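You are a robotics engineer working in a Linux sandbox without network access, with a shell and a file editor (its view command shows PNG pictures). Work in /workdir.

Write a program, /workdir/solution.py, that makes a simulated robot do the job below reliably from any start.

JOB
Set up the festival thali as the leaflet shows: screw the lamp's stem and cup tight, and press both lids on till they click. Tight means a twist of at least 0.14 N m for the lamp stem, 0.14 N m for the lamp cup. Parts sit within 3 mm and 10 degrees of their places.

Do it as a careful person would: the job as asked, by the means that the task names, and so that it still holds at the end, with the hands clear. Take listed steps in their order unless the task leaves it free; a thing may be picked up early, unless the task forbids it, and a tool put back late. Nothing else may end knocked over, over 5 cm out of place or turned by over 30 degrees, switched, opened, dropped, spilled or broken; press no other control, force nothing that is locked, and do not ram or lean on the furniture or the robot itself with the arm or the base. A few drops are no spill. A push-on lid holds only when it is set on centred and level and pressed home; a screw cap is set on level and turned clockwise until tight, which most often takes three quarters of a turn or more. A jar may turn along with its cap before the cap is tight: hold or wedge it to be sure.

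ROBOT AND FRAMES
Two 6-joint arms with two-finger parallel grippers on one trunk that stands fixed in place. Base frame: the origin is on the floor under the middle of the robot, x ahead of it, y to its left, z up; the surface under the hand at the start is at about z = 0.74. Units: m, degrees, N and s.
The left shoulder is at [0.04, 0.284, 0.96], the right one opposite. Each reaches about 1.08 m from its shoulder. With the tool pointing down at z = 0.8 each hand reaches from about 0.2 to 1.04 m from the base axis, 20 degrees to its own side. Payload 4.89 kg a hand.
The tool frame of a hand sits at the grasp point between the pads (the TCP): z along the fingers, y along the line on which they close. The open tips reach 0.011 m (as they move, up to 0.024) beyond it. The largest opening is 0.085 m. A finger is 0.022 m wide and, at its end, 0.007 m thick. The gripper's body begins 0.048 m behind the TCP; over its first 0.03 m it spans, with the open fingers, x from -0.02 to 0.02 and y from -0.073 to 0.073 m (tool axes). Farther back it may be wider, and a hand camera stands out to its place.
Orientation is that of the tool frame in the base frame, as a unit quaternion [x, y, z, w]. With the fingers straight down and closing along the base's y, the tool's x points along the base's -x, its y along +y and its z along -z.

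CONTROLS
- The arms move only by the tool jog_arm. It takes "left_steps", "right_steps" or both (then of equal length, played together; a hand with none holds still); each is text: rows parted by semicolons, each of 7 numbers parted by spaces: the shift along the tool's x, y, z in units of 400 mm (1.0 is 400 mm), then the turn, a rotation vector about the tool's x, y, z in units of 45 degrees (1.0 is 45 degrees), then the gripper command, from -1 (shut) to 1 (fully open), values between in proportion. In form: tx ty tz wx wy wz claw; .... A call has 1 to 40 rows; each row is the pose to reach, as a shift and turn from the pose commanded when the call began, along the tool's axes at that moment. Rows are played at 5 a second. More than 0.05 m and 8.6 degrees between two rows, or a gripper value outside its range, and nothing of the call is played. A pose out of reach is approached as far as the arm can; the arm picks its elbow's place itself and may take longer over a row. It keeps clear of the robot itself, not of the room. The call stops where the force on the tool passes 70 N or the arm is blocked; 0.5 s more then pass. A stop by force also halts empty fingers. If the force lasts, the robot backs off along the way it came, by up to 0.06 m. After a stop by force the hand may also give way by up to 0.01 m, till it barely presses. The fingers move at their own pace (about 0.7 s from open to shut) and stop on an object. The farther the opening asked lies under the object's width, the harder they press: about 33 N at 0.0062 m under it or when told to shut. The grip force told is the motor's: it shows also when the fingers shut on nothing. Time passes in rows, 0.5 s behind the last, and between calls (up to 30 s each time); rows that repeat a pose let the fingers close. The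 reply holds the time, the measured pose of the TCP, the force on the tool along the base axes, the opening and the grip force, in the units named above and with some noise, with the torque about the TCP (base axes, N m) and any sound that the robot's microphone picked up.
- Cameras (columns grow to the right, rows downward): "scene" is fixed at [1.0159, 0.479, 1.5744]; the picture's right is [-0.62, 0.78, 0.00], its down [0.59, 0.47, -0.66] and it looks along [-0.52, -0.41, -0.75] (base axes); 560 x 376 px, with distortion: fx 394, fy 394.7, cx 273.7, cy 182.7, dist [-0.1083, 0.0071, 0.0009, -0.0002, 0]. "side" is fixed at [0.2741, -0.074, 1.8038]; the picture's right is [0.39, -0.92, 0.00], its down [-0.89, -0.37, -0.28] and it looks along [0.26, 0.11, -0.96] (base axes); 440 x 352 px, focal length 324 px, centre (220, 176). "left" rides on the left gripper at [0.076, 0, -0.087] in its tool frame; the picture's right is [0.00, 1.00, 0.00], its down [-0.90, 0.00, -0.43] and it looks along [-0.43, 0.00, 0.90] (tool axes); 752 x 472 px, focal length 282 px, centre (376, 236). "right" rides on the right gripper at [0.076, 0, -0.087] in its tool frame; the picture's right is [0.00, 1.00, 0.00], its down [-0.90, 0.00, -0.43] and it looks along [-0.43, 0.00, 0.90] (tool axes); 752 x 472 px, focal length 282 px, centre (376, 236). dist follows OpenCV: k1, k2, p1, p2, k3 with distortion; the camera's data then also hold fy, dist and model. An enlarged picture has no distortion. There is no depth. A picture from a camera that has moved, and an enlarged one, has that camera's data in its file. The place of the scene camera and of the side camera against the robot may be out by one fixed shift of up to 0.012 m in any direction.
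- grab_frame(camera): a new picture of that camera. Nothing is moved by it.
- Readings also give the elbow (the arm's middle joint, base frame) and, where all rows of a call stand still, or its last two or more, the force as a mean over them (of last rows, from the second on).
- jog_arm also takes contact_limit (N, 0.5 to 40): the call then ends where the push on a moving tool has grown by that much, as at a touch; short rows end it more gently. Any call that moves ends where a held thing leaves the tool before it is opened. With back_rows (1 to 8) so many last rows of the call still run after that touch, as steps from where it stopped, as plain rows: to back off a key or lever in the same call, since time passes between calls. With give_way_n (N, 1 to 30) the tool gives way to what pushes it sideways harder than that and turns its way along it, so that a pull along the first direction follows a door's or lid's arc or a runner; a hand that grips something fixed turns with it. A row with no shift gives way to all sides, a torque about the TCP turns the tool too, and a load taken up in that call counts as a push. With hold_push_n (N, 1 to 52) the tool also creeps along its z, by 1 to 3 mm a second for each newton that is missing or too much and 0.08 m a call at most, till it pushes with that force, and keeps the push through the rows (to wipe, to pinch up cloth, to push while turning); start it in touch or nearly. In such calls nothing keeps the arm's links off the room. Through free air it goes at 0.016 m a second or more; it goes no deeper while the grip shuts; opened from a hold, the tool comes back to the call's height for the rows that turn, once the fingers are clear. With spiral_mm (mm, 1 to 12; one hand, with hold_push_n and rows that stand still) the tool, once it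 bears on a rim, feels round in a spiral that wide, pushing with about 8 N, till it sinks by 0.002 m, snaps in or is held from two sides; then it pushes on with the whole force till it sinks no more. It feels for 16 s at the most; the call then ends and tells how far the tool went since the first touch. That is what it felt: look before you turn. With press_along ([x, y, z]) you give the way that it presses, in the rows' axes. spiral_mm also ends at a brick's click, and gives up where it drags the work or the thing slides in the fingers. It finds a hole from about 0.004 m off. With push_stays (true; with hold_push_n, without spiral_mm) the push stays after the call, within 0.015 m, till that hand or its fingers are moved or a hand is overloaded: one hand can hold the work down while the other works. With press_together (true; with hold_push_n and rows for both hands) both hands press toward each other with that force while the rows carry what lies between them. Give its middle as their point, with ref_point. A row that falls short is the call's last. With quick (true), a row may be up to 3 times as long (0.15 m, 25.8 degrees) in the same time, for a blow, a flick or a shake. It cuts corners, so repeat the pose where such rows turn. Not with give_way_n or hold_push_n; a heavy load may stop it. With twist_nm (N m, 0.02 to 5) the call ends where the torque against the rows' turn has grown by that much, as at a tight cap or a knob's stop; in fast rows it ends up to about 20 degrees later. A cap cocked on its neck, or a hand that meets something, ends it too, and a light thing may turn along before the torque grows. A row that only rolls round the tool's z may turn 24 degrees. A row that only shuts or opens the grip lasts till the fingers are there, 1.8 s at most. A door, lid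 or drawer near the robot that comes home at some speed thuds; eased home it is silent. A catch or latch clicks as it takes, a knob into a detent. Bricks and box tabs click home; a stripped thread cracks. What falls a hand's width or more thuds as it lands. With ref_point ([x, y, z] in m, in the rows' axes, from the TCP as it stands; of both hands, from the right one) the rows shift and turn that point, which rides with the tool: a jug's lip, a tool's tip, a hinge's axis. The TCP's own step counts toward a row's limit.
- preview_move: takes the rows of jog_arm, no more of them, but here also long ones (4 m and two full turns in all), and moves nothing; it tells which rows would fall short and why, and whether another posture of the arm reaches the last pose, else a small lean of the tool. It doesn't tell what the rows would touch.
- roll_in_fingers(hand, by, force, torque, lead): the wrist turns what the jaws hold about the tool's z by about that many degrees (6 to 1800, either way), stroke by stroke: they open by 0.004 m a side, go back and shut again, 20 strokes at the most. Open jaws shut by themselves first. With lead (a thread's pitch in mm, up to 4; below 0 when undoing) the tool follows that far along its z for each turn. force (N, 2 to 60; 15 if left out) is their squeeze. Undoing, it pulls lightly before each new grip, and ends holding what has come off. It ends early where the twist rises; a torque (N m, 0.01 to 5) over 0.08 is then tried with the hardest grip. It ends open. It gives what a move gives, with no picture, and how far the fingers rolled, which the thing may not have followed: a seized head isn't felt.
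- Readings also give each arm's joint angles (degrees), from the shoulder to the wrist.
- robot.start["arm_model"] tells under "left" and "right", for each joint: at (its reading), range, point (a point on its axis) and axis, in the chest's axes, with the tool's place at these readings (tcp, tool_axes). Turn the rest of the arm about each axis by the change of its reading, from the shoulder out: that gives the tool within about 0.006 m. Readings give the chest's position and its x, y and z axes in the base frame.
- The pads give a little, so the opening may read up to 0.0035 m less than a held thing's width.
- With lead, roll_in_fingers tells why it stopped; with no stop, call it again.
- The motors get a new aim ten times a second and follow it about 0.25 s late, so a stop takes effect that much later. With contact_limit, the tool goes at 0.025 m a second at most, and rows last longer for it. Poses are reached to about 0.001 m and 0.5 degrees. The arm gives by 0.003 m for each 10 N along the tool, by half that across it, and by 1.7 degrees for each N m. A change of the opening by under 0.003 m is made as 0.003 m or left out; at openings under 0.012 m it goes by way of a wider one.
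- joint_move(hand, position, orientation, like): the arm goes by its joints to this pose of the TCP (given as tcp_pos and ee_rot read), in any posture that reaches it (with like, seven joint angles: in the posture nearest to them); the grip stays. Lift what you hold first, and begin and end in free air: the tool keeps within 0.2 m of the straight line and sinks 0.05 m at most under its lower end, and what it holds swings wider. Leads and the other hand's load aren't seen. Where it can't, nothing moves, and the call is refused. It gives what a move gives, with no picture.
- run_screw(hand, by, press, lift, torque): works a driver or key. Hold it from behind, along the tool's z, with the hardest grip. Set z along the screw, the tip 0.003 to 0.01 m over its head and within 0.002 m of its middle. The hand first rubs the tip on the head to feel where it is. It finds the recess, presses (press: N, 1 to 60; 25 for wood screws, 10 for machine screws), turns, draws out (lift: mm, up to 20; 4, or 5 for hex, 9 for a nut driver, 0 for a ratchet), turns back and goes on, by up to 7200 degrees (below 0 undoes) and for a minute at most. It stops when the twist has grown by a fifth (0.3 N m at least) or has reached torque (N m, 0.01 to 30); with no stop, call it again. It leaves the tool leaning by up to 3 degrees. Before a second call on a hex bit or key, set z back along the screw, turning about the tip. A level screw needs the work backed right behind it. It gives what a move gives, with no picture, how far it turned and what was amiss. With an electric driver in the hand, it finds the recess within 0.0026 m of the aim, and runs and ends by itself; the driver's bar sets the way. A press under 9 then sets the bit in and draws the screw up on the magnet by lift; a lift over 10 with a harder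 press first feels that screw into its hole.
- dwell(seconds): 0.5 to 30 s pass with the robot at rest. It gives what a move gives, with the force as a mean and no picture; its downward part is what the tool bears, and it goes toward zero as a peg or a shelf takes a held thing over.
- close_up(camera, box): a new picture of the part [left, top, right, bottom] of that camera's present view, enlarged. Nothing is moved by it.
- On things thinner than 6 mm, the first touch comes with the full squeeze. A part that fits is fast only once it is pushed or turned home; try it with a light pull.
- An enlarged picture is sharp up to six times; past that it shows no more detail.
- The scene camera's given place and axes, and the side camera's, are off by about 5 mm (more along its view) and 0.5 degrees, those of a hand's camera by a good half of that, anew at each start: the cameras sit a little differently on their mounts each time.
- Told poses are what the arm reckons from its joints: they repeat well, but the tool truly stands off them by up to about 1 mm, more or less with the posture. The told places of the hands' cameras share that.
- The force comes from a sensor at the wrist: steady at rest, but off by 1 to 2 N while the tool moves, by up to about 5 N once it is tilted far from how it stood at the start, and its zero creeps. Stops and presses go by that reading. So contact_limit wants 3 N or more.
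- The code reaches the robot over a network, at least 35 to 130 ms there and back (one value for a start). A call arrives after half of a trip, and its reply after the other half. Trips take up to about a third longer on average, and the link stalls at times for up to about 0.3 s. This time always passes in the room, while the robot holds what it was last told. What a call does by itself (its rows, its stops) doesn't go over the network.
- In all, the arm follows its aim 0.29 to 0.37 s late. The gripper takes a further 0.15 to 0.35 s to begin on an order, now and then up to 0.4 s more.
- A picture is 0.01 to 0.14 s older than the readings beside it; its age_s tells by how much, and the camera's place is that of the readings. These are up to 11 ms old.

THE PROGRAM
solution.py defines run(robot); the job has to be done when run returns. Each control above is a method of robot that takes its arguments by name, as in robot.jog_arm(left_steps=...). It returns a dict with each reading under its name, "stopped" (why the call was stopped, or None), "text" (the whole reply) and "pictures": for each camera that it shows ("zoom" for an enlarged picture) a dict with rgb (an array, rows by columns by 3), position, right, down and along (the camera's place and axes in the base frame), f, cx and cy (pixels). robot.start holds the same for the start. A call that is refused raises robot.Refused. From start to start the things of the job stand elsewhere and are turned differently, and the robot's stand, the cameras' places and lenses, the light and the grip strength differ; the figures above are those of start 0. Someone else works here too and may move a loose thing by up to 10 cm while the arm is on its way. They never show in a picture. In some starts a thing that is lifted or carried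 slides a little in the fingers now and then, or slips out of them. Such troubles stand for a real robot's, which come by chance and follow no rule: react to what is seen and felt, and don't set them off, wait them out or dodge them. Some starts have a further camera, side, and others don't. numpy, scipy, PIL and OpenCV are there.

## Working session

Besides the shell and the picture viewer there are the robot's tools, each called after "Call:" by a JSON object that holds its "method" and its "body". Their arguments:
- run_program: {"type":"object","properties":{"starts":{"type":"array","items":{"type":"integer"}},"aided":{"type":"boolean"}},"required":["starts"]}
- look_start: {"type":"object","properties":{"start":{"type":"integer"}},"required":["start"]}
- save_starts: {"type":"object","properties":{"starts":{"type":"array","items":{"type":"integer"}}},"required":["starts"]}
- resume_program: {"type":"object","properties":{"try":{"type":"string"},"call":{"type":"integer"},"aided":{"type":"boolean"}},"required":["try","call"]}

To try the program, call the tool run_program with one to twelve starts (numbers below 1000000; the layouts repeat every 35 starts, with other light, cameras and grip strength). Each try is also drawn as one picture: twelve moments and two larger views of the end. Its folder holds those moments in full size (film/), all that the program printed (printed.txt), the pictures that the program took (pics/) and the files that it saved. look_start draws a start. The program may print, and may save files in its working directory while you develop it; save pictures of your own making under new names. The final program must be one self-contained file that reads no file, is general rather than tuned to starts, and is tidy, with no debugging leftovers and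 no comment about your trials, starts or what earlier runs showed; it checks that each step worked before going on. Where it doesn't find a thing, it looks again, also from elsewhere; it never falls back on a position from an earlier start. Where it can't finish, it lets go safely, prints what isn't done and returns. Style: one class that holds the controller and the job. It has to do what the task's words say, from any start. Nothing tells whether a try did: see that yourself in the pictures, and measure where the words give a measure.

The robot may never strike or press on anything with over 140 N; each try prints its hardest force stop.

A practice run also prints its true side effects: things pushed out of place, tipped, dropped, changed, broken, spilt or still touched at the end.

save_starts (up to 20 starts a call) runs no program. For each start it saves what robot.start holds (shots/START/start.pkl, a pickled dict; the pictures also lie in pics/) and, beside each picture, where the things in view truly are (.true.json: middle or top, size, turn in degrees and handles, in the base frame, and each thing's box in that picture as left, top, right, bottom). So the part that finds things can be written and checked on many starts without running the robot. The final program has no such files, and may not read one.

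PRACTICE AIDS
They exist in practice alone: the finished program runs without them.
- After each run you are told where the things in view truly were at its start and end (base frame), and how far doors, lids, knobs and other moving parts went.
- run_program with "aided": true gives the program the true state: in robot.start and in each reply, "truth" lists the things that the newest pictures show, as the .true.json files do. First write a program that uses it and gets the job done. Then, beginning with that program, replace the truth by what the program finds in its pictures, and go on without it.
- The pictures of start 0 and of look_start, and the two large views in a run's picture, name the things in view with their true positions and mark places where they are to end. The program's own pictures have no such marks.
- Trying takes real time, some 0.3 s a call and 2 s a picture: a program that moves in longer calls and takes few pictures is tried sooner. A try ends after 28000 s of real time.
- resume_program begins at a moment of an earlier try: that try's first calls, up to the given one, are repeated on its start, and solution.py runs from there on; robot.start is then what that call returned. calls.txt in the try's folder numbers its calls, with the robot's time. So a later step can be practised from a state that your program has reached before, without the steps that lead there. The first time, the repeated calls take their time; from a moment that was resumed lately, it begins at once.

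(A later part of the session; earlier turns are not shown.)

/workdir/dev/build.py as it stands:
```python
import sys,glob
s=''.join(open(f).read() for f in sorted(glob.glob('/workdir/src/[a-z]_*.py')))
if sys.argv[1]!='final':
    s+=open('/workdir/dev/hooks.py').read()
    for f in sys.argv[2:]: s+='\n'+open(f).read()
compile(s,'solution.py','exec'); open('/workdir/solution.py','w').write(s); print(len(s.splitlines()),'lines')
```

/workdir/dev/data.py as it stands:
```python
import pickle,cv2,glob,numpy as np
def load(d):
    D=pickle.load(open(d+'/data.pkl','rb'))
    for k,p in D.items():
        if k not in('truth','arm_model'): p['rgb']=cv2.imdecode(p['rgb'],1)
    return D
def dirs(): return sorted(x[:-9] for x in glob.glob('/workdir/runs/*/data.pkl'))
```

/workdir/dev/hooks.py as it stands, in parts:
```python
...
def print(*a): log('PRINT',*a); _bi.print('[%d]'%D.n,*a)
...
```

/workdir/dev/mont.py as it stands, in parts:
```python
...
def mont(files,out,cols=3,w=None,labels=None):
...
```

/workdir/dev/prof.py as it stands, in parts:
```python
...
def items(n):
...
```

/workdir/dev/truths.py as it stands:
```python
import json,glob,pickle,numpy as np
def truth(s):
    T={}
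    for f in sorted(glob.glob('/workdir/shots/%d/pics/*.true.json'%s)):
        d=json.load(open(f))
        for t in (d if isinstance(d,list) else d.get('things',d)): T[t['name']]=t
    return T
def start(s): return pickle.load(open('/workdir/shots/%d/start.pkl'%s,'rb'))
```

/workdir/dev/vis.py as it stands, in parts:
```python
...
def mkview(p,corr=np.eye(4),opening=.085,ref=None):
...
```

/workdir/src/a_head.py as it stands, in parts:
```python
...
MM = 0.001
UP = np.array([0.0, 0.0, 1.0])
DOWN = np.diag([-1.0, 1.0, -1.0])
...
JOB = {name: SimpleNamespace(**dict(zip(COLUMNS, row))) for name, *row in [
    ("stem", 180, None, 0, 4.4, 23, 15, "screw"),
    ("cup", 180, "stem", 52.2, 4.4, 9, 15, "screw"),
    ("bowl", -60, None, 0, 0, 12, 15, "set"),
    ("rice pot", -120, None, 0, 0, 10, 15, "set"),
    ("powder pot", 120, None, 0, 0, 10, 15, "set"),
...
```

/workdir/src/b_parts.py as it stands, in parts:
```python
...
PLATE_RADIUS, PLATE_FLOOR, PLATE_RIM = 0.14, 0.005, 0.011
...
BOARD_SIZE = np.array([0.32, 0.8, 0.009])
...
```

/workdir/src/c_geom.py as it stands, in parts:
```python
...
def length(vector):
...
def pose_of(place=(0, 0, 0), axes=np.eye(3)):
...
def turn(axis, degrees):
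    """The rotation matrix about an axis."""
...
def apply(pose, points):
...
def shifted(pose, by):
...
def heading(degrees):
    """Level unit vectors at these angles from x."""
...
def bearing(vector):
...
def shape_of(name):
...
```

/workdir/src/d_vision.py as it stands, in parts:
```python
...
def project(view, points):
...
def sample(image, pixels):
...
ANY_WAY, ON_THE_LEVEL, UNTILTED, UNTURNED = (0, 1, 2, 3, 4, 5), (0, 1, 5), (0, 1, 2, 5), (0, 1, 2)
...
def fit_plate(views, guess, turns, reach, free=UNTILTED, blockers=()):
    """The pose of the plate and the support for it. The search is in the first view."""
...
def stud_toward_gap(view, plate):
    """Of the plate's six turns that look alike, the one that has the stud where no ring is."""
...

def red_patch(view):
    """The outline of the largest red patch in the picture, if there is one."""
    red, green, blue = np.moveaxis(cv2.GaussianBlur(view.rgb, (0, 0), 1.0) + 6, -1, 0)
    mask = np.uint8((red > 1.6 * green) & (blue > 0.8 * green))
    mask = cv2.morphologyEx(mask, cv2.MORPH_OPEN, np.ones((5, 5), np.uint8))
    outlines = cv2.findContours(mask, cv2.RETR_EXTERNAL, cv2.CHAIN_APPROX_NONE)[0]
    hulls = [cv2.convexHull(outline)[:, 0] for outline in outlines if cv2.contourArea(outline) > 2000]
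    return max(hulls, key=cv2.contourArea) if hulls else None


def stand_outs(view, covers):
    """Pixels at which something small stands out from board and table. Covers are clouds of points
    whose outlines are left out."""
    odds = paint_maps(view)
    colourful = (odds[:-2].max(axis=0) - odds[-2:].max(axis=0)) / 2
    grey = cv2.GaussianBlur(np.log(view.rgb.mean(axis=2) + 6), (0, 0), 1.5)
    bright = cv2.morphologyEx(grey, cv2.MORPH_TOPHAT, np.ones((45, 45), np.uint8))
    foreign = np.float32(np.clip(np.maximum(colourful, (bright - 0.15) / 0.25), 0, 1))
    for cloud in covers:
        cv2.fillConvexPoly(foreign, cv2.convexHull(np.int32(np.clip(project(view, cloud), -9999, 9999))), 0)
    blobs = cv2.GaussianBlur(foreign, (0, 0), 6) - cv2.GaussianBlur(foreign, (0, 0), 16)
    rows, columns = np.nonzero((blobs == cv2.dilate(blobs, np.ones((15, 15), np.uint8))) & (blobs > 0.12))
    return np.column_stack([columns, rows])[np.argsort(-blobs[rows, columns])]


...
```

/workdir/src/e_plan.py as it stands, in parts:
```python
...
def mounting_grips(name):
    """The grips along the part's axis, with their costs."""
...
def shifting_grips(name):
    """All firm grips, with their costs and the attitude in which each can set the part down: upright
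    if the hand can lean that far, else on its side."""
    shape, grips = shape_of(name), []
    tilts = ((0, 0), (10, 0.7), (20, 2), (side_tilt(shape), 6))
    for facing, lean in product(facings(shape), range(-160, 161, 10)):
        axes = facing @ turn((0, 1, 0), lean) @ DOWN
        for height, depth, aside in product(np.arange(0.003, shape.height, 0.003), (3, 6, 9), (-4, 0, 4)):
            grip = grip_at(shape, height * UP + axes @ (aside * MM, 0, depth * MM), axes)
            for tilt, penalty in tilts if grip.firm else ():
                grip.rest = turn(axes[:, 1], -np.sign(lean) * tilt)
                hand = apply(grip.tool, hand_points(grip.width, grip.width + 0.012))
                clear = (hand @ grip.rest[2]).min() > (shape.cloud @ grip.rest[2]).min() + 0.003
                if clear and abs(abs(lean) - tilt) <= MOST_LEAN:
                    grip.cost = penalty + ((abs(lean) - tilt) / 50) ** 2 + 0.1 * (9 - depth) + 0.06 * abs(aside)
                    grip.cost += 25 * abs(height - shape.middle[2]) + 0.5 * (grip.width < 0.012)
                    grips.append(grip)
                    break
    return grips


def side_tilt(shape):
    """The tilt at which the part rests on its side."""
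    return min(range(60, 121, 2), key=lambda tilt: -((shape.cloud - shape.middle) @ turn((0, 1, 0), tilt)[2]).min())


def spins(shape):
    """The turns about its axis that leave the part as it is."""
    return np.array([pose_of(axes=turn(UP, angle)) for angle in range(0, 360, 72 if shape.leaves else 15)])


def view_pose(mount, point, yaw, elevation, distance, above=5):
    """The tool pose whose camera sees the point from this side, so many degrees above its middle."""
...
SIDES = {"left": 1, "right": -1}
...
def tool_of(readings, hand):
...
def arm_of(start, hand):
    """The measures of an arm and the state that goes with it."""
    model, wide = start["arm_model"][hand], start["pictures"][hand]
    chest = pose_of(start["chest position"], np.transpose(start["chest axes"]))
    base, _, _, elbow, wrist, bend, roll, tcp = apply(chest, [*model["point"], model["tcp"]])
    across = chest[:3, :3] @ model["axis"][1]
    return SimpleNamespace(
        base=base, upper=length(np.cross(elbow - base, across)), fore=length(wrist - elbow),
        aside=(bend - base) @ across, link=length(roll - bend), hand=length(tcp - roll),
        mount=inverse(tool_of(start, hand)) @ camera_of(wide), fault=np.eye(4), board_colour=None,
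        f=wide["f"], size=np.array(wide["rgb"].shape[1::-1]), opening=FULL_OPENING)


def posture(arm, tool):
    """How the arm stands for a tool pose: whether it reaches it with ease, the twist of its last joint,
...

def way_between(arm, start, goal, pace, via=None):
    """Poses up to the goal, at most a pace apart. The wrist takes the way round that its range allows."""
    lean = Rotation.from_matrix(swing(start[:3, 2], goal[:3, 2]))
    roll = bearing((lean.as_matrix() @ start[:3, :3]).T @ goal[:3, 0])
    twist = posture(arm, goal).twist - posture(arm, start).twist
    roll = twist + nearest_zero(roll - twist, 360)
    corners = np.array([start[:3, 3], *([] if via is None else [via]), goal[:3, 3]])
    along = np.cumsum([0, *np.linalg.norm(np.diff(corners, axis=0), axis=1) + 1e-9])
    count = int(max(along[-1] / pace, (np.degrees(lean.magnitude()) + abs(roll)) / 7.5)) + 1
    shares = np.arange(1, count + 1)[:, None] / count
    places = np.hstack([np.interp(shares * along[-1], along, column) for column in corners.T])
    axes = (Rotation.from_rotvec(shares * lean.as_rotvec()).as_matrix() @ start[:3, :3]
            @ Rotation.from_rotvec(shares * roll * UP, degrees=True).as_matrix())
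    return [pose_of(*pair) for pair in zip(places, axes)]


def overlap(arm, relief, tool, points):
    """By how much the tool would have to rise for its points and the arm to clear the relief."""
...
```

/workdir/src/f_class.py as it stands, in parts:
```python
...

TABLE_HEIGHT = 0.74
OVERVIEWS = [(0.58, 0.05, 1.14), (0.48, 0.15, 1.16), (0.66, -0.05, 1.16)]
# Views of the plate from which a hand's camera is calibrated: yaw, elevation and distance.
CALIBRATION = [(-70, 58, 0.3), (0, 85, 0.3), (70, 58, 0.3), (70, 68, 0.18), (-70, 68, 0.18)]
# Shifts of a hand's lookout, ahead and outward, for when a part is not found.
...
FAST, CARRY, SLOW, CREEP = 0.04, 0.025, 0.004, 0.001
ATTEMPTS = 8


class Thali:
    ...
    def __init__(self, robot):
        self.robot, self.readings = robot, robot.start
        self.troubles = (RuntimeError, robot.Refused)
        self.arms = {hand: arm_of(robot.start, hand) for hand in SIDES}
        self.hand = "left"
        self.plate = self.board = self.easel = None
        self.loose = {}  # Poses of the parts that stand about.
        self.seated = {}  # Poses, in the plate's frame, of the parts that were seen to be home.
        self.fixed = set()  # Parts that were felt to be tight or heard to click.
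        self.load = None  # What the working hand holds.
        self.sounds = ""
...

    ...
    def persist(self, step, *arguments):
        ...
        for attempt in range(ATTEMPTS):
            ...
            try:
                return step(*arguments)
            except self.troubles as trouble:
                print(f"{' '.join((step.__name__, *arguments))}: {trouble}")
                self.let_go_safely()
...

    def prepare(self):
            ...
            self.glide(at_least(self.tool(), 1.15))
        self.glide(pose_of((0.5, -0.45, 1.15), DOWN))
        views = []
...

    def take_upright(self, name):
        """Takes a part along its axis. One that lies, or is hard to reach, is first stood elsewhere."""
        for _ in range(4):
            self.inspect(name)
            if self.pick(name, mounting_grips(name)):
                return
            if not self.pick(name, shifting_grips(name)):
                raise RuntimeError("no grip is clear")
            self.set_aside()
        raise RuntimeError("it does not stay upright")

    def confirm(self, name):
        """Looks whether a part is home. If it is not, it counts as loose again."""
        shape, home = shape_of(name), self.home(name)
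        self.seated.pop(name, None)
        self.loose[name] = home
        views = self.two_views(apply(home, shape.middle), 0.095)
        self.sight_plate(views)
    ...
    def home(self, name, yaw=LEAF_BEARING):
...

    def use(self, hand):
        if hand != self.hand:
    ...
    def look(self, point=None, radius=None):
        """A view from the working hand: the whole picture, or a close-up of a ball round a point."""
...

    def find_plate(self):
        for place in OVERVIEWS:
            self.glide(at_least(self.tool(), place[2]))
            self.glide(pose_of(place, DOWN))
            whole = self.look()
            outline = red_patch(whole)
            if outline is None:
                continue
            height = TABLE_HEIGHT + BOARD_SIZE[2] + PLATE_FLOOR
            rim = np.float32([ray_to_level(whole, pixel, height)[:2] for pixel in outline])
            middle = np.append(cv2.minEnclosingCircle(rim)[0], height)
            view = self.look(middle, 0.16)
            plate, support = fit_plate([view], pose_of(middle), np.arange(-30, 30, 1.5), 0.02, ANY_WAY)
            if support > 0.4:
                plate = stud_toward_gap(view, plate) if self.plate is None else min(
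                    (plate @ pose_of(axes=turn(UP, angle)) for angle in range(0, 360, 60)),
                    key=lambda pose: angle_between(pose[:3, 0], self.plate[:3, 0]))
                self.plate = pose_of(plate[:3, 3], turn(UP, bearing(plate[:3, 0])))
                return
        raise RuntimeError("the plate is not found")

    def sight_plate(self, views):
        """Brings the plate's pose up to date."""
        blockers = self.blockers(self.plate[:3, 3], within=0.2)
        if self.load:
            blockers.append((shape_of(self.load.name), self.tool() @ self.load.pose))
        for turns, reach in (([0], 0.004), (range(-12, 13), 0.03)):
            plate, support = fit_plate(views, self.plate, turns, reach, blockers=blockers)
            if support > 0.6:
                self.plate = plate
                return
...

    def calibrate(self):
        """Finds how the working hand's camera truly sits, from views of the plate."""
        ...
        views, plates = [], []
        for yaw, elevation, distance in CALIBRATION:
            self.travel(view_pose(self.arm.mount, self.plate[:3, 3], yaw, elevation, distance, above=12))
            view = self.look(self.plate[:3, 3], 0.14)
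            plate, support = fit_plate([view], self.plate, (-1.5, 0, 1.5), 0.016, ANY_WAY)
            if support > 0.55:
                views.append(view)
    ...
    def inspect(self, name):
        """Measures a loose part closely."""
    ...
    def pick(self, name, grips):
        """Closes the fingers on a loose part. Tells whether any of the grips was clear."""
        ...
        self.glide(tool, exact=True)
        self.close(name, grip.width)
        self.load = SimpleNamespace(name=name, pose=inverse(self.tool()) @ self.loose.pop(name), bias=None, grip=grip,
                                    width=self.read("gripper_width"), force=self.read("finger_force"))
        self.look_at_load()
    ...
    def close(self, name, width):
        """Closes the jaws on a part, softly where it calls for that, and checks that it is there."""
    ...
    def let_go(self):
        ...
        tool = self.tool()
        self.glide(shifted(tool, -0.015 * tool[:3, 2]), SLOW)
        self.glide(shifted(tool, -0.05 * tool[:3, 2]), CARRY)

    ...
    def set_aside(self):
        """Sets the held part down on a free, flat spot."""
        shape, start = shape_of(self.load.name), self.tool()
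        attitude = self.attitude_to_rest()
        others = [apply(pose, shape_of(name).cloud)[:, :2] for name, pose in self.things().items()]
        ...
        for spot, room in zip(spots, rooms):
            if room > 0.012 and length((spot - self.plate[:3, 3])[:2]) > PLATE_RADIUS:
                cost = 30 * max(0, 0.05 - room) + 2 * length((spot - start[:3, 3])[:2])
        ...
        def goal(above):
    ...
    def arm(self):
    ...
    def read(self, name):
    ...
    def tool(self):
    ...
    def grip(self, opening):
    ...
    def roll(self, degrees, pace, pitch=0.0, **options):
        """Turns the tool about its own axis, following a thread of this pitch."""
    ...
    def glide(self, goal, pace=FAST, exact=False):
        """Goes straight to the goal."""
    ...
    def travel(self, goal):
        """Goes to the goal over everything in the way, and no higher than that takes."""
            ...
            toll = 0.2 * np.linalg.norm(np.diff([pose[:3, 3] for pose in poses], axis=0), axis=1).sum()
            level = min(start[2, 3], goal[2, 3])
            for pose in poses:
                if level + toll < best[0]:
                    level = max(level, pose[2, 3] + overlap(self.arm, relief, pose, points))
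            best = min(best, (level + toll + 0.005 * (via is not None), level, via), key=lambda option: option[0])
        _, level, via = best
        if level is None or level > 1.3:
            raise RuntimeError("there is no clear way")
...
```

```bash
cd /workdir && python3 - <<'E'
p='/workdir/src/e_plan.py'
s=open(p).read()
s=s.replace('''    base, _, _, elbow, wrist, bend, roll, tcp = apply(chest, [*model["point"], model["tcp"]])
    across = chest[:3, :3] @ model["axis"][1]
''','''    base, _, _, elbow, wrist, bend, _, tcp = apply(chest, [*model["point"], model["tcp"]])
    _, across, _, _, _, bend_axis, roll_axis = model["axis"] @ chest[:3, :3].T
''').replace("link=length(roll - bend), hand=length(tcp - roll),","link=abs((tcp - bend) @ bend_axis), hand=abs((tcp - bend) @ roll_axis),")
a=s.index("def side_tilt"); b=s.index("def spins")
s=s[:a]+'''def side_tilt(shape):
    """The tilt at which the part lies on its side: on the longest stretch that bridges its flank."""
    hull = cv2.convexHull(np.float32(shape.outline))[:, 0]
    stretches = [(length(step), abs(bearing(step))) for step in np.roll(hull, -1, axis=0) - hull if step[1] > 0]
    return max(stretch for stretch in stretches if 60 < stretch[1] < 120)[1]


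'''+s[b:]
s=s.replace("((0, 0), (10, 0.7), (20, 2), (side_tilt(shape), 6))","((0, 0), (10, 1.2), (20, 2.5), (side_tilt(shape), 6))")
open(p,'w').write(s)
E
cd dev; python3 -c "
from vis import *
from truths import *
print({n:round(side_tilt(shape_of(n))) for n in JOB})
S=start(0)
for h in SIDES:
    a=arm_of(S,h); print({k:np.round(v,4).tolist() for k,v in vars(a).items() if k in 'base upper fore aside link hand'.split()}); p=posture(a,tool_of(S,h)); print(p.twist,p.links.reshape(-1,26,3).mean(1)[[0,5,7,8]].round(3).tolist())
"; python3 off.py | grep -v '^[0-9]*  | stem([0-9]*) lean[0-9]* phi[0-9]* rest0 w28 [0-9]*s'
```

```text
{'stem': 99, 'cup': 90, 'bowl': 62, 'rice pot': 90, 'powder pot': 90, 'laddoo': 70, 'rice lid': 90, 'powder lid': 90, 'bell': 101, 'urn': 107, 'tea light': 90, 'crown': 90, 'coconut': 72}
{'base': [0.0599, 0.4202, 0.9601], 'upper': 0.425, 'fore': 0.392, 'aside': -0.134, 'link': 0.1, 'hand': 0.2421}
-8.554154059083263 [[0.243, 0.393, 1.353], [0.513, 0.352, 1.29], [0.493, 0.22, 1.29], [0.592, 0.205, 1.29]]
{'base': [0.0599, -0.4198, 0.9601], 'upper': 0.425, 'fore': 0.392, 'aside': 0.134, 'link': 0.1001, 'hand': 0.242}
-8.894450719073625 [[0.306, -0.459, 1.335], [0.574, -0.501, 1.269], [0.595, -0.369, 1.269], [0.694, -0.385, 1.269]]
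2  | stem(99) lean49 phi50 rest0 w28 | rice pot(18) lean14 phi20 rest0 w40 3s
3  | stem(99) lean42 phi60 rest0 w28 | coconut(82) lean26 phi60 rest0 w35 4s
4  | stem(99) lean39 phi60 rest0 w28 | rice lid(24) lean14 phi10 rest0 w40 2s
6  | stem(100) lean30 phi70 rest10 w28 2s
8  | stem(111) lean41 phi70 rest10 w38 2s
9  | stem(97) lean49 phi50 rest0 w28 | laddoo(151) lean28 phi130 rest70 w36 4s
10  | stem(99) lean39 phi60 rest10 w28 | crown(37) lean17 phi20 rest0 w53 2s
13  | stem(99) NONE | coconut(82) NONE 4s
14  | stem(111) lean41 phi70 rest10 w38 2s
15  | stem(99) lean29 phi70 rest10 w38 2s
19  | stem(99) lean39 phi60 rest10 w28 | rice pot(0) NONE 4s
20  | stem(99) lean29 phi70 rest10 w28 2s
21  | stem(99) lean39 phi60 rest10 w28 1s
23  | stem(99) lean39 phi60 rest10 w28 1s
26  | stem(88) lean28 phi60 rest0 w28 | powder lid(20) lean10 phi10 rest0 w40 2s
28  | stem(99) lean39 phi60 rest10 w28 | cup(27) lean17 phi10 rest0 w48 | bowl(28) lean8 phi20 rest0 w55 | crown(48) lean28 phi20 rest0 w53 3s
29  | stem(99) lean49 phi50 rest0 w28 | rice pot(24) lean4 phi20 rest0 w40 1s
30  | stem(99) lean39 phi60 rest10 w28 1s
31  | stem(99) lean49 phi50 rest0 w28 | rice lid(0) lean10 phi10 rest0 w40 2s
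32  | stem(99) lean29 phi70 rest20 w28 | cup(38) lean18 phi20 rest0 w48 2s
34  | stem(99) lean39 phi60 rest0 w28 | powder lid(20) lean10 phi10 rest0 w40 | bell(101) lean51 phi50 rest0 w27 3s
```

```bash
cd /workdir && python3 dev/build.py dev
```

```text
1820 lines
```

Call:
{"method": "run_program", "body": {"starts": [56], "aided": true}}

```text
start 56: the program ran to its end; ended at 135 s after 120 calls; force stops 0; side effects: none; picture: runs/012_start56/film.png
truly, at the start (base frame, m): tea light middle [0.52, -0.074, 0.757], turned 26.0 degrees; powder pot middle [0.673, -0.23, 0.765], turned -67.0 degrees; rice pot middle [0.793, 0.31, 0.765], turned -45.0 degrees; copper urn middle [0.747, -0.264, 0.778], turned 164.0 degrees; leaf crown middle [0.7, 0.376, 0.771], turned 150.0 degrees; model coconut middle [0.825, -0.134, 0.775], turned -99.0 degrees; hand bell middle [0.748, -0.12, 0.787], turned -133.0 degrees; sweet bowl middle [0.75, 0.492, 0.76], turned 58.0 degrees; laddoo sweet middle [0.584, -0.349, 0.758], turned -6.0 degrees; lamp stem middle [0.586, 0.394, 0.764], turned -113.0 degrees; lamp cup middle [0.718, 0.601, 0.75], turned 68.0 degrees; powder pot lid middle [0.825, 0.469, 0.762], turned -96.0 degrees; rice pot lid middle [0.651, -0.144, 0.762], turned -160.0 degrees; thali plate middle [0.685, 0.12, 0.757], turned -90.0 degrees; green project board middle [0.675, 0.12, 0.744], turned -90.0 degrees
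truly, at the end (base frame, m): tea light middle [0.52, -0.074, 0.757], turned 26.0 degrees; powder pot middle [0.673, -0.23, 0.765], turned -67.0 degrees; rice pot middle [0.793, 0.31, 0.765], turned -45.0 degrees; copper urn middle [0.747, -0.264, 0.778], turned 164.0 degrees; leaf crown middle [0.7, 0.376, 0.771], turned 150.0 degrees; model coconut middle [0.825, -0.134, 0.775], turned -99.0 degrees; hand bell middle [0.748, -0.12, 0.787], turned -133.0 degrees; sweet bowl middle [0.75, 0.492, 0.76], turned 58.0 degrees; laddoo sweet middle [0.584, -0.349, 0.758], turned -6.0 degrees; lamp stem middle [0.586, 0.394, 0.764], turned -113.0 degrees; lamp cup middle [0.718, 0.601, 0.75], turned 68.0 degrees; powder pot lid middle [0.825, 0.469, 0.762], turned -96.0 degrees; rice pot lid middle [0.651, -0.144, 0.762], turned -160.0 degrees
[19] calibrate: there is no clear way
[33] calibrate: there is no clear way
[47] calibrate: there is no clear way
[61] calibrate: there is no clear way
[75] calibrate: there is no clear way
[89] calibrate: there is no clear way
[103] calibrate: there is no clear way
[117] calibrate: there is no clear way
[119] Giving up: 8 attempts failed
[120] Not done: stem, cup, bowl, rice pot, powder pot, laddoo, rice lid, powder lid, bell, urn, tea light, crown, coconut.
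```

```bash
cd /workdir && head -14 runs/012_start56/log.txt | cut -c1-200; cd dev; python3 -c "
from vis import *
from truths import *
S=start(21); a=arm_of(S,'left'); c=np.array([.685,.12,.754])
for y,e,d in CALIBRATION:
    t=view_pose(a.mount,c,y,e,d,12); p=posture(a,t); print(t[:3,3].round(3),t[:3,2].round(2),p.easy,round(p.twist))
"
```

```text
   3    4    0 calibrate left
   3    4    0 find_plate left
   7    8    0     plate [681.1 120.6 758.4] yaw 0.15 tilt 0.09 s0.78
   9   11    1     plate [685.3 124.3 756.8] yaw 0.06 tilt 0.14 s0.70
  11   15    1     plate [683.2 120.9 758.7] yaw 0.13 tilt 0.07 s0.80
  13   19    1     plate [682.8 115.8 756.4] yaw 0.17 tilt 0.32 s0.86
  15   21    1     plate [683.4 116.8 757.1] yaw 0.16 tilt 0.32 s0.82
  17   26    2     plate [685.2 123.7 757.3] yaw 0.18 tilt 0.18 s0.74
  17   26    2     mount [-0.8  0.6  5.4] [-0.07, -0.11, 0.09] [685.6 119.7 753.2] 0.00077 [0.685, 0.12, 0.757]
  19   30    2 calibrate right
  19   30    2 PRINT calibrate: there is no clear way
  19   30    2 let_go_safely right
  21   34    2 calibrate right
  21   34    2 find_plate right
[0.665 0.175 0.951] [ 0.11 -0.3  -0.95] True 65
[0.722 0.12  0.956] [-0.15  0.   -0.99] True -13
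[0.665 0.065 0.951] [ 0.11  0.3  -0.95] True -96
[0.693 0.14  0.847] [ 0.05  0.14 -0.99] True -86
[0.692 0.1   0.847] [ 0.05 -0.14 -0.99] True 56
```

```bash
cd /workdir && python3 - <<'E'
p='/workdir/src/f_class.py'
s=open(p).read()
s=s.replace("self.glide(pose_of((0.5, -0.45, 1.15), DOWN))","self.glide(pose_of((0.5, -0.37, 1.15), DOWN))")
s=s.replace('''            level = min(start[2, 3], goal[2, 3])
            for pose in poses:
                if level + toll < best[0]:
                    level = max(level, pose[2, 3] + overlap(self.arm, relief, pose, points))
''','''            level = min(start[2, 3], goal[2, 3])
            needs = (pose[2, 3] + overlap(self.arm, relief, pose, points) for pose in poses)
            for number, need in enumerate(needs):
                level = max(level, need if need < CEILING or number > 2 else start[2, 3] + 0.03)
                if level + toll > best[0]:
                    break
''').replace("if level is None or level > 1.3:","if level is None or level > CEILING:")
s=s.replace("TABLE_HEIGHT = 0.74\n","TABLE_HEIGHT, CEILING = 0.74, 1.3\n")
open(p,'w').write(s)
E
python3 dev/build.py dev
```

```text
1822 lines
```

Call:
{"method": "run_program", "body": {"starts": [56], "aided": true}}

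```text
start 56: the program ran to its end; ended at 113 s after 96 calls; force stops 0; side effects: none; picture: runs/013_start56/film.png
truly, at the start (base frame, m): tea light middle [0.52, -0.074, 0.757], turned 26.0 degrees; powder pot middle [0.673, -0.23, 0.765], turned -67.0 degrees; rice pot middle [0.793, 0.31, 0.765], turned -45.0 degrees; copper urn middle [0.747, -0.264, 0.778], turned 164.0 degrees; leaf crown middle [0.7, 0.376, 0.771], turned 150.0 degrees; model coconut middle [0.825, -0.134, 0.775], turned -99.0 degrees; hand bell middle [0.748, -0.12, 0.787], turned -133.0 degrees; sweet bowl middle [0.75, 0.492, 0.76], turned 58.0 degrees; laddoo sweet middle [0.584, -0.349, 0.758], turned -6.0 degrees; lamp stem middle [0.586, 0.394, 0.764], turned -113.0 degrees; lamp cup middle [0.718, 0.601, 0.75], turned 68.0 degrees; powder pot lid middle [0.825, 0.469, 0.762], turned -96.0 degrees; rice pot lid middle [0.651, -0.144, 0.762], turned -160.0 degrees; thali plate middle [0.685, 0.12, 0.757], turned -90.0 degrees; green project board middle [0.675, 0.12, 0.744], turned -90.0 degrees
truly, at the end (base frame, m): tea light middle [0.52, -0.074, 0.757], turned 26.0 degrees; powder pot middle [0.673, -0.23, 0.765], turned -67.0 degrees; rice pot middle [0.793, 0.31, 0.765], turned -45.0 degrees; copper urn middle [0.747, -0.264, 0.778], turned 164.0 degrees; leaf crown middle [0.7, 0.376, 0.771], turned 150.0 degrees; model coconut middle [0.825, -0.134, 0.775], turned -99.0 degrees; hand bell middle [0.748, -0.12, 0.787], turned -133.0 degrees; sweet bowl middle [0.75, 0.492, 0.76], turned 58.0 degrees; laddoo sweet middle [0.584, -0.349, 0.758], turned -6.0 degrees; lamp stem middle [0.586, 0.394, 0.764], turned -113.0 degrees; lamp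 cup middle [0.718, 0.601, 0.75], turned 68.0 degrees; powder pot lid middle [0.825, 0.469, 0.762], turned -96.0 degrees; rice pot lid middle [0.651, -0.144, 0.762], turned -160.0 degrees
[19] calibrate: there is no clear way
[33] calibrate: there is no clear way
[39] calibrate: there is no clear way
[45] calibrate: there is no clear way
[59] calibrate: there is no clear way
[73] calibrate: there is no clear way
[79] calibrate: there is no clear way
[93] calibrate: there is no clear way
[95] Giving up: 8 attempts failed
[96] Not done: stem, cup, bowl, rice pot, powder pot, laddoo, rice lid, powder lid, bell, urn, tea light, crown, coconut.
```

```bash
cd /workdir/dev; python3 -c "
from vis import *
from truths import *
import collections
C=collections.defaultdict(list)
for s in range(40):
    T=truth(s); C[tuple(T['thali plate']['centre'][:2])].append(s)
S=start(0); A={h:arm_of(S,h) for h in SIDES}
left='rice pot,crown,bowl,stem,cup,powder lid'.split(',')
def span(arm,p):
    r=p+arm.hand*UP-arm.base; return np.hypot(np.sqrt(r[0]**2+r[1]**2-.134**2)-.1,r[2])
for c,ss in sorted(C.items()):
    o={}
    for n,j in JOB.items():
        p=np.array([*c,.754])+.086*heading(j.place)+(j.foot+j.tips+22+35)*MM*UP; v=span(A['left' if n in left else 'right'],p)
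        if v>.78: o[n]=round(float(v),3)
    print(c,ss,o)
print({(tuple(start(s)['chest position']),tuple(np.round(start(s)['arm_model']['right']['point'][0],3).tolist())) for s in range(40)}.__len__(),np.ptp([start(s)['chest position'] for s in range(40)],axis=0))
"
```

```text
(0.535, -0.03) [1, 36] {}
(0.535, 0.02) [2, 37] {}
(0.535, 0.07) [11] {}
(0.585, -0.03) [22] {}
(0.585, 0.02) [0, 10, 27, 35] {}
(0.585, 0.07) [5, 28] {}
(0.585, 0.12) [20, 24, 29, 34] {}
(0.635, -0.03) [4, 9, 16, 39] {}
(0.635, 0.02) [7, 18, 19] {}
(0.635, 0.07) [3, 30, 38] {}
(0.635, 0.12) [8, 33] {}
(0.685, -0.03) [23] {}
(0.685, 0.02) [25] {}
(0.685, 0.07) [6, 17, 26, 32] {}
(0.685, 0.12) [12, 21] {'bell': 0.811, 'urn': 0.79, 'coconut': 0.802}
(0.735, 0.02) [13] {'bell': 0.786, 'coconut': 0.789}
(0.735, 0.07) [14, 15, 31] {'bell': 0.816, 'urn': 0.803, 'coconut': 0.815}
28 [0.0004 0.0005 0.0004]
```

```bash
cd /workdir && python3 - <<'E'
p='/workdir/src/f_class.py'
s=open(p).read()
s=s.replace('''# Views of the plate from which a hand's camera is calibrated: yaw, elevation and distance.
CALIBRATION = [(-70, 58, 0.3), (0, 85, 0.3), (70, 58, 0.3), (70, 68, 0.18), (-70, 68, 0.18)]''','''# Views of the plate that calibrate a hand's camera: yaw from the arm's direction, elevation, distance.
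CALIBRATION = [(-70, 56, 0.3), (0, 74, 0.3), (70, 56, 0.3), (75, 68, 0.18), (-75, 68, 0.18)]''')
s=s.replace('''        for yaw, elevation, distance in CALIBRATION:
            self.travel(''','''        for yaw, elevation, distance in CALIBRATION:
            yaw += bearing(self.plate[:3, 3] - self.arm.base)
            self.travel(''')
a=s.index("    def take_upright"); b=s.index("    def confirm")
s=s[:a]+'''    def take_upright(self, name):
        """Takes a part along its axis with a hand that reaches its place. A part that lies, or that
        this hand cannot get at, is first stood elsewhere."""
        for _ in range(5):
            mounter = self.mounter(name)
            if reaches(self.arms[mounter], self.loose[name][:3, 3]):
                self.use(mounter)
            self.inspect(name)
            upright = self.pick(name, mounting_grips(name))
            if upright and self.hand == mounter:
                return
            if not upright and not self.pick(name, shifting_grips(name)):
                raise RuntimeError("no grip is clear")
            self.set_aside()
        raise RuntimeError("it does not stay upright")

'''+s[b:]
s=s.replace('''    def use(self, hand):''','''    def mounter(self, name):
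        """The hand that is to mount a part: the working one, unless only the other reaches its place."""
        place = self.home(name)[:3, 3]
        return min(SIDES, key=lambda hand: (not reaches(self.arms[hand], place), hand != self.hand))

    def use(self, hand):''')
s=s.replace('''        """Sets the held part down on a free, flat spot."""
        shape, start = shape_of(self.load.name), self.tool()
''','''        """Sets the held part down on a free, flat spot that the hand which is to mount it reaches."""
        shape, start, mounter = shape_of(self.load.name), self.tool(), self.arms[self.mounter(self.load.name)]
''').replace("            if room > 0.012 and length((spot - self.plate[:3, 3])[:2]) > PLATE_RADIUS:","            if room > 0.012 and length((spot - self.plate[:3, 3])[:2]) > PLATE_RADIUS and reaches(mounter, spot):")
open(p,'w').write(s)
p='/workdir/src/e_plan.py'
s=open(p).read()
s=s.replace('''def way_between(''','''def reaches(arm, spot):
    """Whether the arm can work at a spot from straight above."""
    return posture(arm, pose_of(spot + 0.14 * UP, turn(UP, bearing(spot - arm.base)) @ DOWN)).easy


def way_between(''')
open(p,'w').write(s)
E
cd dev; python3 -c "
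from vis import *
from truths import *
S=start(21)
for c in ([.685,.12,.754],[.735,.07,.754],[.535,-.03,.754],[.585,.12,.754]):
  for h in SIDES:
    a=arm_of(S,h); c=np.array(c); print([(bool(p.easy),round(p.twist)) for p in [posture(a,view_pose(a.mount,c,y+bearing(c-a.base),e,d,12)) for y,e,d in CALIBRATION]])
"; cd ..; python3 dev/build.py dev
```

```text
[(True, 94), (True, 11), (True, -69), (True, -65), (True, 87)]
[(True, 69), (True, -9), (True, -90), (True, -85), (True, 66)]
[(True, 92), (True, 10), (True, -69), (True, -66), (True, 86)]
[(True, 69), (True, -9), (True, -90), (True, -85), (True, 66)]
[(True, 96), (True, 12), (True, -69), (True, -64), (True, 88)]
[(True, 70), (True, -13), (True, -98), (True, -89), (True, 63)]
[(True, 98), (True, 13), (True, -70), (True, -63), (True, 89)]
[(True, 69), (True, -10), (True, -92), (True, -86), (True, 66)]
1838 lines
```

Call:
{"method": "run_program", "body": {"starts": [56], "aided": true}}

```text
start 56: the program ran to its end; ended at 203 s after 140 calls; force stops 0; side effects: none; picture: runs/014_start56/film.png
truly, at the start (base frame, m): tea light middle [0.52, -0.074, 0.757], turned 26.0 degrees; powder pot middle [0.673, -0.23, 0.765], turned -67.0 degrees; rice pot middle [0.793, 0.31, 0.765], turned -45.0 degrees; copper urn middle [0.747, -0.264, 0.778], turned 164.0 degrees; leaf crown middle [0.7, 0.376, 0.771], turned 150.0 degrees; model coconut middle [0.825, -0.134, 0.775], turned -99.0 degrees; hand bell middle [0.748, -0.12, 0.787], turned -133.0 degrees; sweet bowl middle [0.75, 0.492, 0.76], turned 58.0 degrees; laddoo sweet middle [0.584, -0.349, 0.758], turned -6.0 degrees; lamp stem middle [0.586, 0.394, 0.764], turned -113.0 degrees; lamp cup middle [0.718, 0.601,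 0.75], turned 68.0 degrees; powder pot lid middle [0.825, 0.469, 0.762], turned -96.0 degrees; rice pot lid middle [0.651, -0.144, 0.762], turned -160.0 degrees; thali plate middle [0.685, 0.12, 0.757], turned -90.0 degrees; green project board middle [0.675, 0.12, 0.744], turned -90.0 degrees
truly, at the end (base frame, m): tea light middle [0.52, -0.074, 0.757], turned 26.0 degrees; powder pot middle [0.673, -0.23, 0.765], turned -67.0 degrees; rice pot middle [0.793, 0.31, 0.765], turned -45.0 degrees; copper urn middle [0.747, -0.264, 0.778], turned 164.0 degrees; leaf crown middle [0.7, 0.376, 0.771], turned 150.0 degrees; model coconut middle [0.825, -0.134, 0.775], turned -99.0 degrees; hand bell middle [0.748, -0.12, 0.787], turned -133.0 degrees; sweet bowl middle [0.75, 0.492, 0.76], turned 58.0 degrees; laddoo sweet middle [0.584, -0.349, 0.758], turned -6.0 degrees; lamp stem middle [0.586, 0.394, 0.764], turned -113.0 degrees; lamp cup middle [0.718, 0.601, 0.75], turned 68.0 degrees; powder pot lid middle [0.825, 0.469, 0.762], turned -96.0 degrees; rice pot lid middle [0.651, -0.144, 0.762], turned -160.0 degrees; thali plate middle [0.685, 0.12, 0.757], turned -90.0 degrees; green project board middle [0.675, 0.12, 0.744], turned -90.0 degrees; thali leaflet middle [1.018, 0.069, 0.873], turned -108.0 degrees
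[31] calibrate: the plate is not seen clearly
[56] calibrate: the plate is not seen clearly
[59] calibrate: the arm fell short
[60] letting go: the arm fell short
[83] calibrate: the plate is not seen clearly
[86] calibrate: the arm fell short
[87] letting go: the arm fell short
[110] calibrate: the plate is not seen clearly
[135] calibrate: the plate is not seen clearly
[138] calibrate: the arm fell short
[139] letting go: the arm fell short
[139] Giving up: 8 attempts failed
[140] withdrawing: the arm fell short
[140] Not done: stem, cup, bowl, rice pot, powder pot, laddoo, rice lid, powder lid, bell, urn, tea light, crown, coconut.
```

```bash
cd /workdir && sed -n '10,50p' runs/014_start56/log.txt | cut -c1-250
cat > dev/vw.py <<'E'
from vis import *
def views(d):
    out=[]
    with open(glob.glob('/workdir/runs/%s*/views.pkl'%d)[0],'rb') as f:
        while True:
            try: out.append(pickle.load(f))
            except EOFError: return out
def mk(d):
    v=SimpleNamespace(**d); v.rgb=np.float32(cv2.imdecode(d['rgb'],1)[...,::-1]); v.inside=np.pad(np.ones_like(v.rgb[6:,6:,0]),3); return v
if __name__=='__main__':
    V=views(sys.argv[1]); ks=[int(k) for k in sys.argv[4:]]
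    mont([np.uint8(mk(V[k-1]).rgb) for k in ks],'/tmp/m.png',int(sys.argv[2]),int(sys.argv[3]),['v%d'%k for k in ks])
E
cd dev; python3 vw.py 014 3 450 9 10 11 12 13 6
```

```text
  20   32    2 calibrate right
  22   36    2     plate [686.2 119.7 757.8] yaw -0.07 tilt 0.18 s0.47
  24   40    2     plate [687.1 121.2 757.2] yaw -0.12 tilt 0.29 s0.57
  26   44    3     plate [685.7 121.1 757.2] yaw -0.08 tilt 0.14 s0.68
  28   46    3     plate [685.  121.6 756.8] yaw -0.09 tilt 0.21 s0.64
  31   52    3     plate [686.7 119.7 756.8] yaw -0.10 tilt 0.20 s0.53
  31   52    3 PRINT calibrate: the plate is not seen clearly
  31   52    3 let_go_safely right
  33   55    3 calibrate right
  33   55    3 find_plate right
  37   60    4     plate [601.1 120.1 758. ] yaw -0.06 tilt 1.49 s0.03
  41   63    4     plate [600.1 119.  756.5] yaw 1.95 tilt 2.42 s0.03
  45   67    5     plate [688.4 119.2 757.9] yaw -0.08 tilt 0.23 s0.59
  47   70    5     plate [686.  120.1 757.8] yaw -0.06 tilt 0.18 s0.48
  49   74    5     plate [687.4 121.2 757.1] yaw -0.12 tilt 0.31 s0.56
  51   78    5     plate [685.8 121.  757.4] yaw -0.10 tilt 0.14 s0.68
  53   80    6     plate [684.7 121.7 756.8] yaw -0.09 tilt 0.17 s0.64
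  56   87    6     plate [686.7 119.8 756.8] yaw -0.08 tilt 0.20 s0.52
  56   87    6 PRINT calibrate: the plate is not seen clearly
  56   87    6 let_go_safely right
  58   90    6 calibrate right
  58   90    6 find_plate right
  59   92    6 PRINT calibrate: the arm fell short
  59   92    6 let_go_safely right
  60   93    6 PRINT letting go: the arm fell short
  60   93    6 calibrate right
  60   93    6 find_plate right
  64   97    6     plate [602.  120.1 758.8] yaw -1.13 tilt 4.03 s0.03
  68  101    7     plate [603.8 121.2 747.4] yaw -1.40 tilt 1.64 s0.04
  72  106    7     plate [688.3 119.1 757.8] yaw -0.07 tilt 0.23 s0.60
  74  109    8     plate [686.  120.  757.9] yaw -0.07 tilt 0.16 s0.48
  76  112    8     plate [687.  121.3 757.3] yaw -0.11 tilt 0.34 s0.57
  78  116    8     plate [686.1 121.1 757.1] yaw -0.08 tilt 0.16 s0.67
  80  118    9     plate [685.1 121.5 756.4] yaw -0.09 tilt 0.23 s0.64
  83  125    9     plate [686.5 119.7 756.8] yaw -0.09 tilt 0.18 s0.52
  83  125    9 PRINT calibrate: the plate is not seen clearly
  83  125    9 let_go_safely right
  85  128    9 calibrate right
  85  128    9 find_plate right
  86  130    9 PRINT calibrate: the arm fell short
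  86  130    9 let_go_safely right
```

View /tmp/m.png

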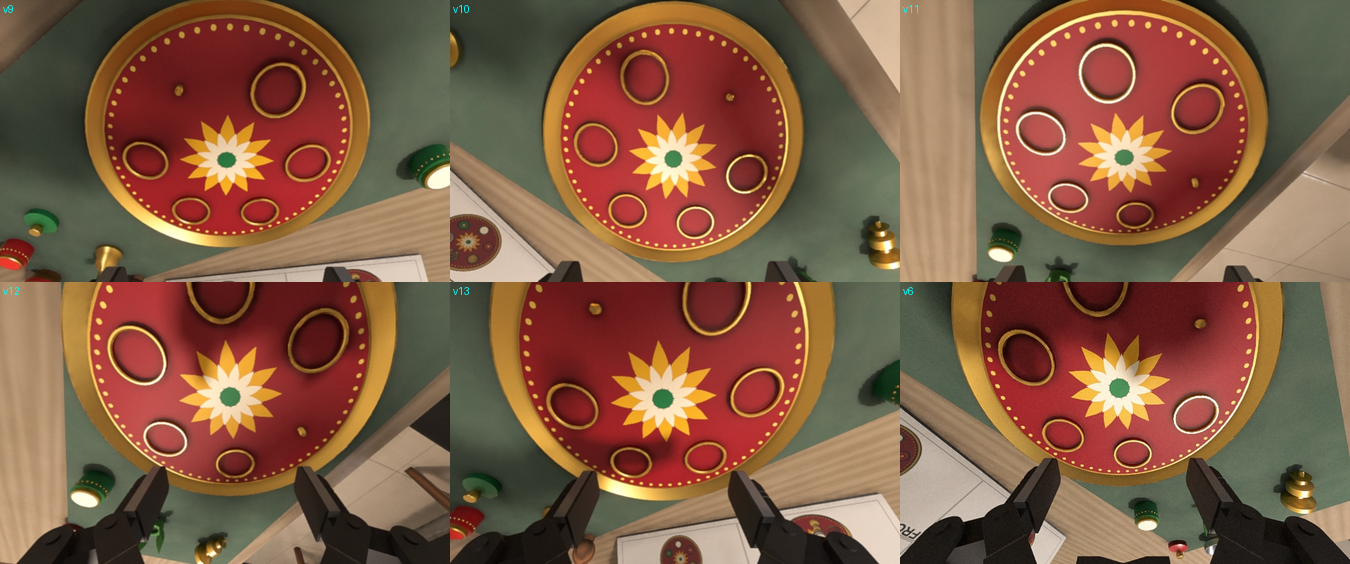

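```bash
cd /workdir/dev; python3 -c "
from vw import *
V=views('014'); ims=[]
for k in (1,14,16,18):
    v=mk(V[k-1]); red,green,blue=np.moveaxis(cv2.GaussianBlur(v.rgb,(0,0),1.0)+6,-1,0); im=np.uint8(v.rgb).copy(); o=red_patch(v)
    cv2.polylines(im,[o],True,(0,255,255),1); ims.append(im)
mont(ims,'/tmp/m.png',2,560)
"
```

```text
(no output)
```

View /tmp/m.png

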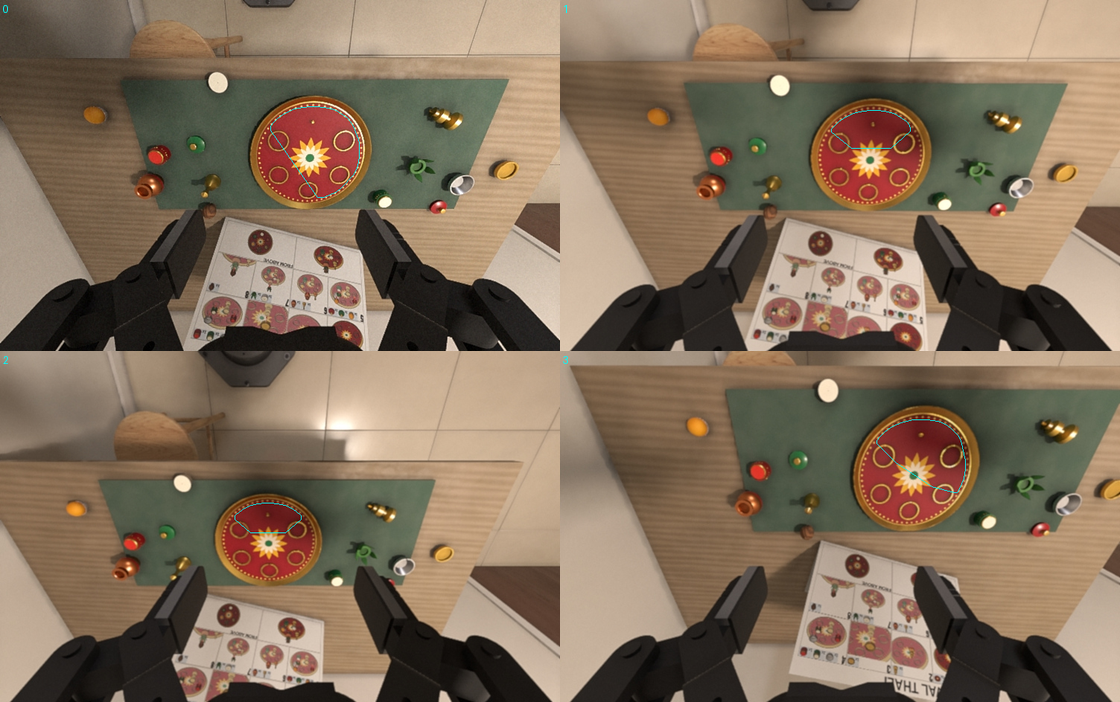

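```bash
cd /workdir && python3 - <<'E'
p='/workdir/src/d_vision.py'
s=open(p).read()
a=s.index("def red_patch"); b=s.index("def stand_outs")
s=s[:a]+'''def reddest_disc(view, height):
    """The middle of the disc on this level that looks most like the plate's red floor."""
    step = 0.005
    grid = np.stack(np.meshgrid(np.arange(0.2, 1.1, step), np.arange(-0.55, 0.6, step), [height]), -1)[:, :, 0]
    red, green, blue = np.moveaxis(sample(cv2.GaussianBlur(view.rgb, (0, 0), 0.8), project(view, grid)) + 6, -1, 0)
    out = np.hypot(*np.mgrid[-34:35, -34:35]) * step
    disc = np.float32(out < 0.122) - np.float32((out > 0.13) & (out < 0.17))
    scores = cv2.filter2D(np.float32((red > 1.5 * green) & (blue > 0.75 * green)), -1, disc)
    return grid.reshape(-1, 3)[scores.argmax()]


'''+s[b:]
open(p,'w').write(s)
p='/workdir/src/f_class.py'
s=open(p).read()
a=s.index("    def find_plate"); b=s.index("    def calibrate")
s=s[:a]+'''    def find_plate(self):
        """Searches the table for the plate, from high above."""
        for place in OVERVIEWS:
            if self.plate is None:
                self.glide(pose_of(place, DOWN))
            else:
                self.travel(pose_of(place, DOWN))
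            middle = reddest_disc(self.look(), TABLE_HEIGHT + BOARD_SIZE[2] + PLATE_FLOOR)
            view = self.look(middle, 0.16)
            yaw = 0 if self.plate is None else bearing(self.plate[:3, 0])
            plate, support = fit_plate([view], pose_of(middle, turn(UP, yaw)), np.arange(-30, 30, 1.5), 0.02, ANY_WAY)
            if support > PLATE_SUPPORT:
                plate = stud_toward_gap(view, plate) if self.plate is None else plate
                self.plate = pose_of(plate[:3, 3], turn(UP, bearing(plate[:3, 0])))
                self.plate_lost = False
                return
        raise RuntimeError("the plate is not found")

    def sight_plate(self, views):
        """Brings the plate's pose up to date."""
        blockers = self.blockers(self.plate[:3, 3], within=0.2)
        if self.load:
            blockers.append((shape_of(self.load.name), self.tool() @ self.load.pose))
        plate, support = fit_plate(views, self.plate, np.arange(-9, 9.1, 1.5), 0.018, blockers=blockers)
        self.plate_lost = support < PLATE_SUPPORT
        if self.plate_lost:
            raise RuntimeError("the plate is not where it was")
        self.plate = plate

'''+s[b:]
s=s.replace("if support > 0.55:","if support > PLATE_SUPPORT:").replace("ATTEMPTS = 8\n","PLATE_SUPPORT, ATTEMPTS = 0.3, 8\n")
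s=s.replace("        self.plate = self.board = self.easel = None\n","        self.plate = self.board = self.easel = None\n        self.plate_lost = False\n")
s=s.replace('''            try:
                return step(*arguments)
''','''            try:
                if self.plate_lost:
                    self.find_plate()
                return step(*arguments)
''')
s=s.replace('''        self.close(name, grip.width)
        self.load =''','''        self.close(name, grip.width)
        self.sounds = ""
        self.load =''')
s=s.replace('''        self.glide(shifted(tool, -0.015 * tool[:3, 2]), SLOW)
        self.glide(shifted(tool, -0.05 * tool[:3, 2]), CARRY)''','''        if tool[2, 3] < self.plate[2, 3] + 0.16 if self.plate is not None else False:
            self.glide(shifted(tool, -0.015 * tool[:3, 2]), SLOW)
            self.glide(shifted(tool, -0.05 * tool[:3, 2]), CARRY)''').replace("if tool[2, 3] < self.plate[2, 3] + 0.16 if self.plate is not None else False:","if tool[2, 3] < TABLE_HEIGHT + 0.17:")
open(p,'w').write(s)
E
cd dev; python3 -c "
from vw import *
V=views('014')
for k in (1,14,16,18): print(reddest_disc(mk(V[k-1]),.754))
for d in dirs():
    D=load(d); print([(reddest_disc(mkview(D[h+'_over']),.754)-D['truth']['thali plate']['centre']).round(3)[:2].tolist() for h in SIDES])
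"; cd ..; python3 dev/build.py dev
```

```text
[0.68  0.12  0.754]
[0.685 0.12  0.754]
[0.69  0.115 0.754]
[0.69  0.12  0.754]
[[0.0, 0.0], [-0.005, 0.0]]
[[0.0, 0.005], [0.0, 0.0]]
[[-0.005, 0.0], [0.005, 0.0]]
[[-0.005, 0.005], [0.0, 0.0]]
[[-0.01, 0.005], [-0.005, 0.0]]
[[-0.005, 0.0], [-0.005, 0.0]]
1839 lines
```

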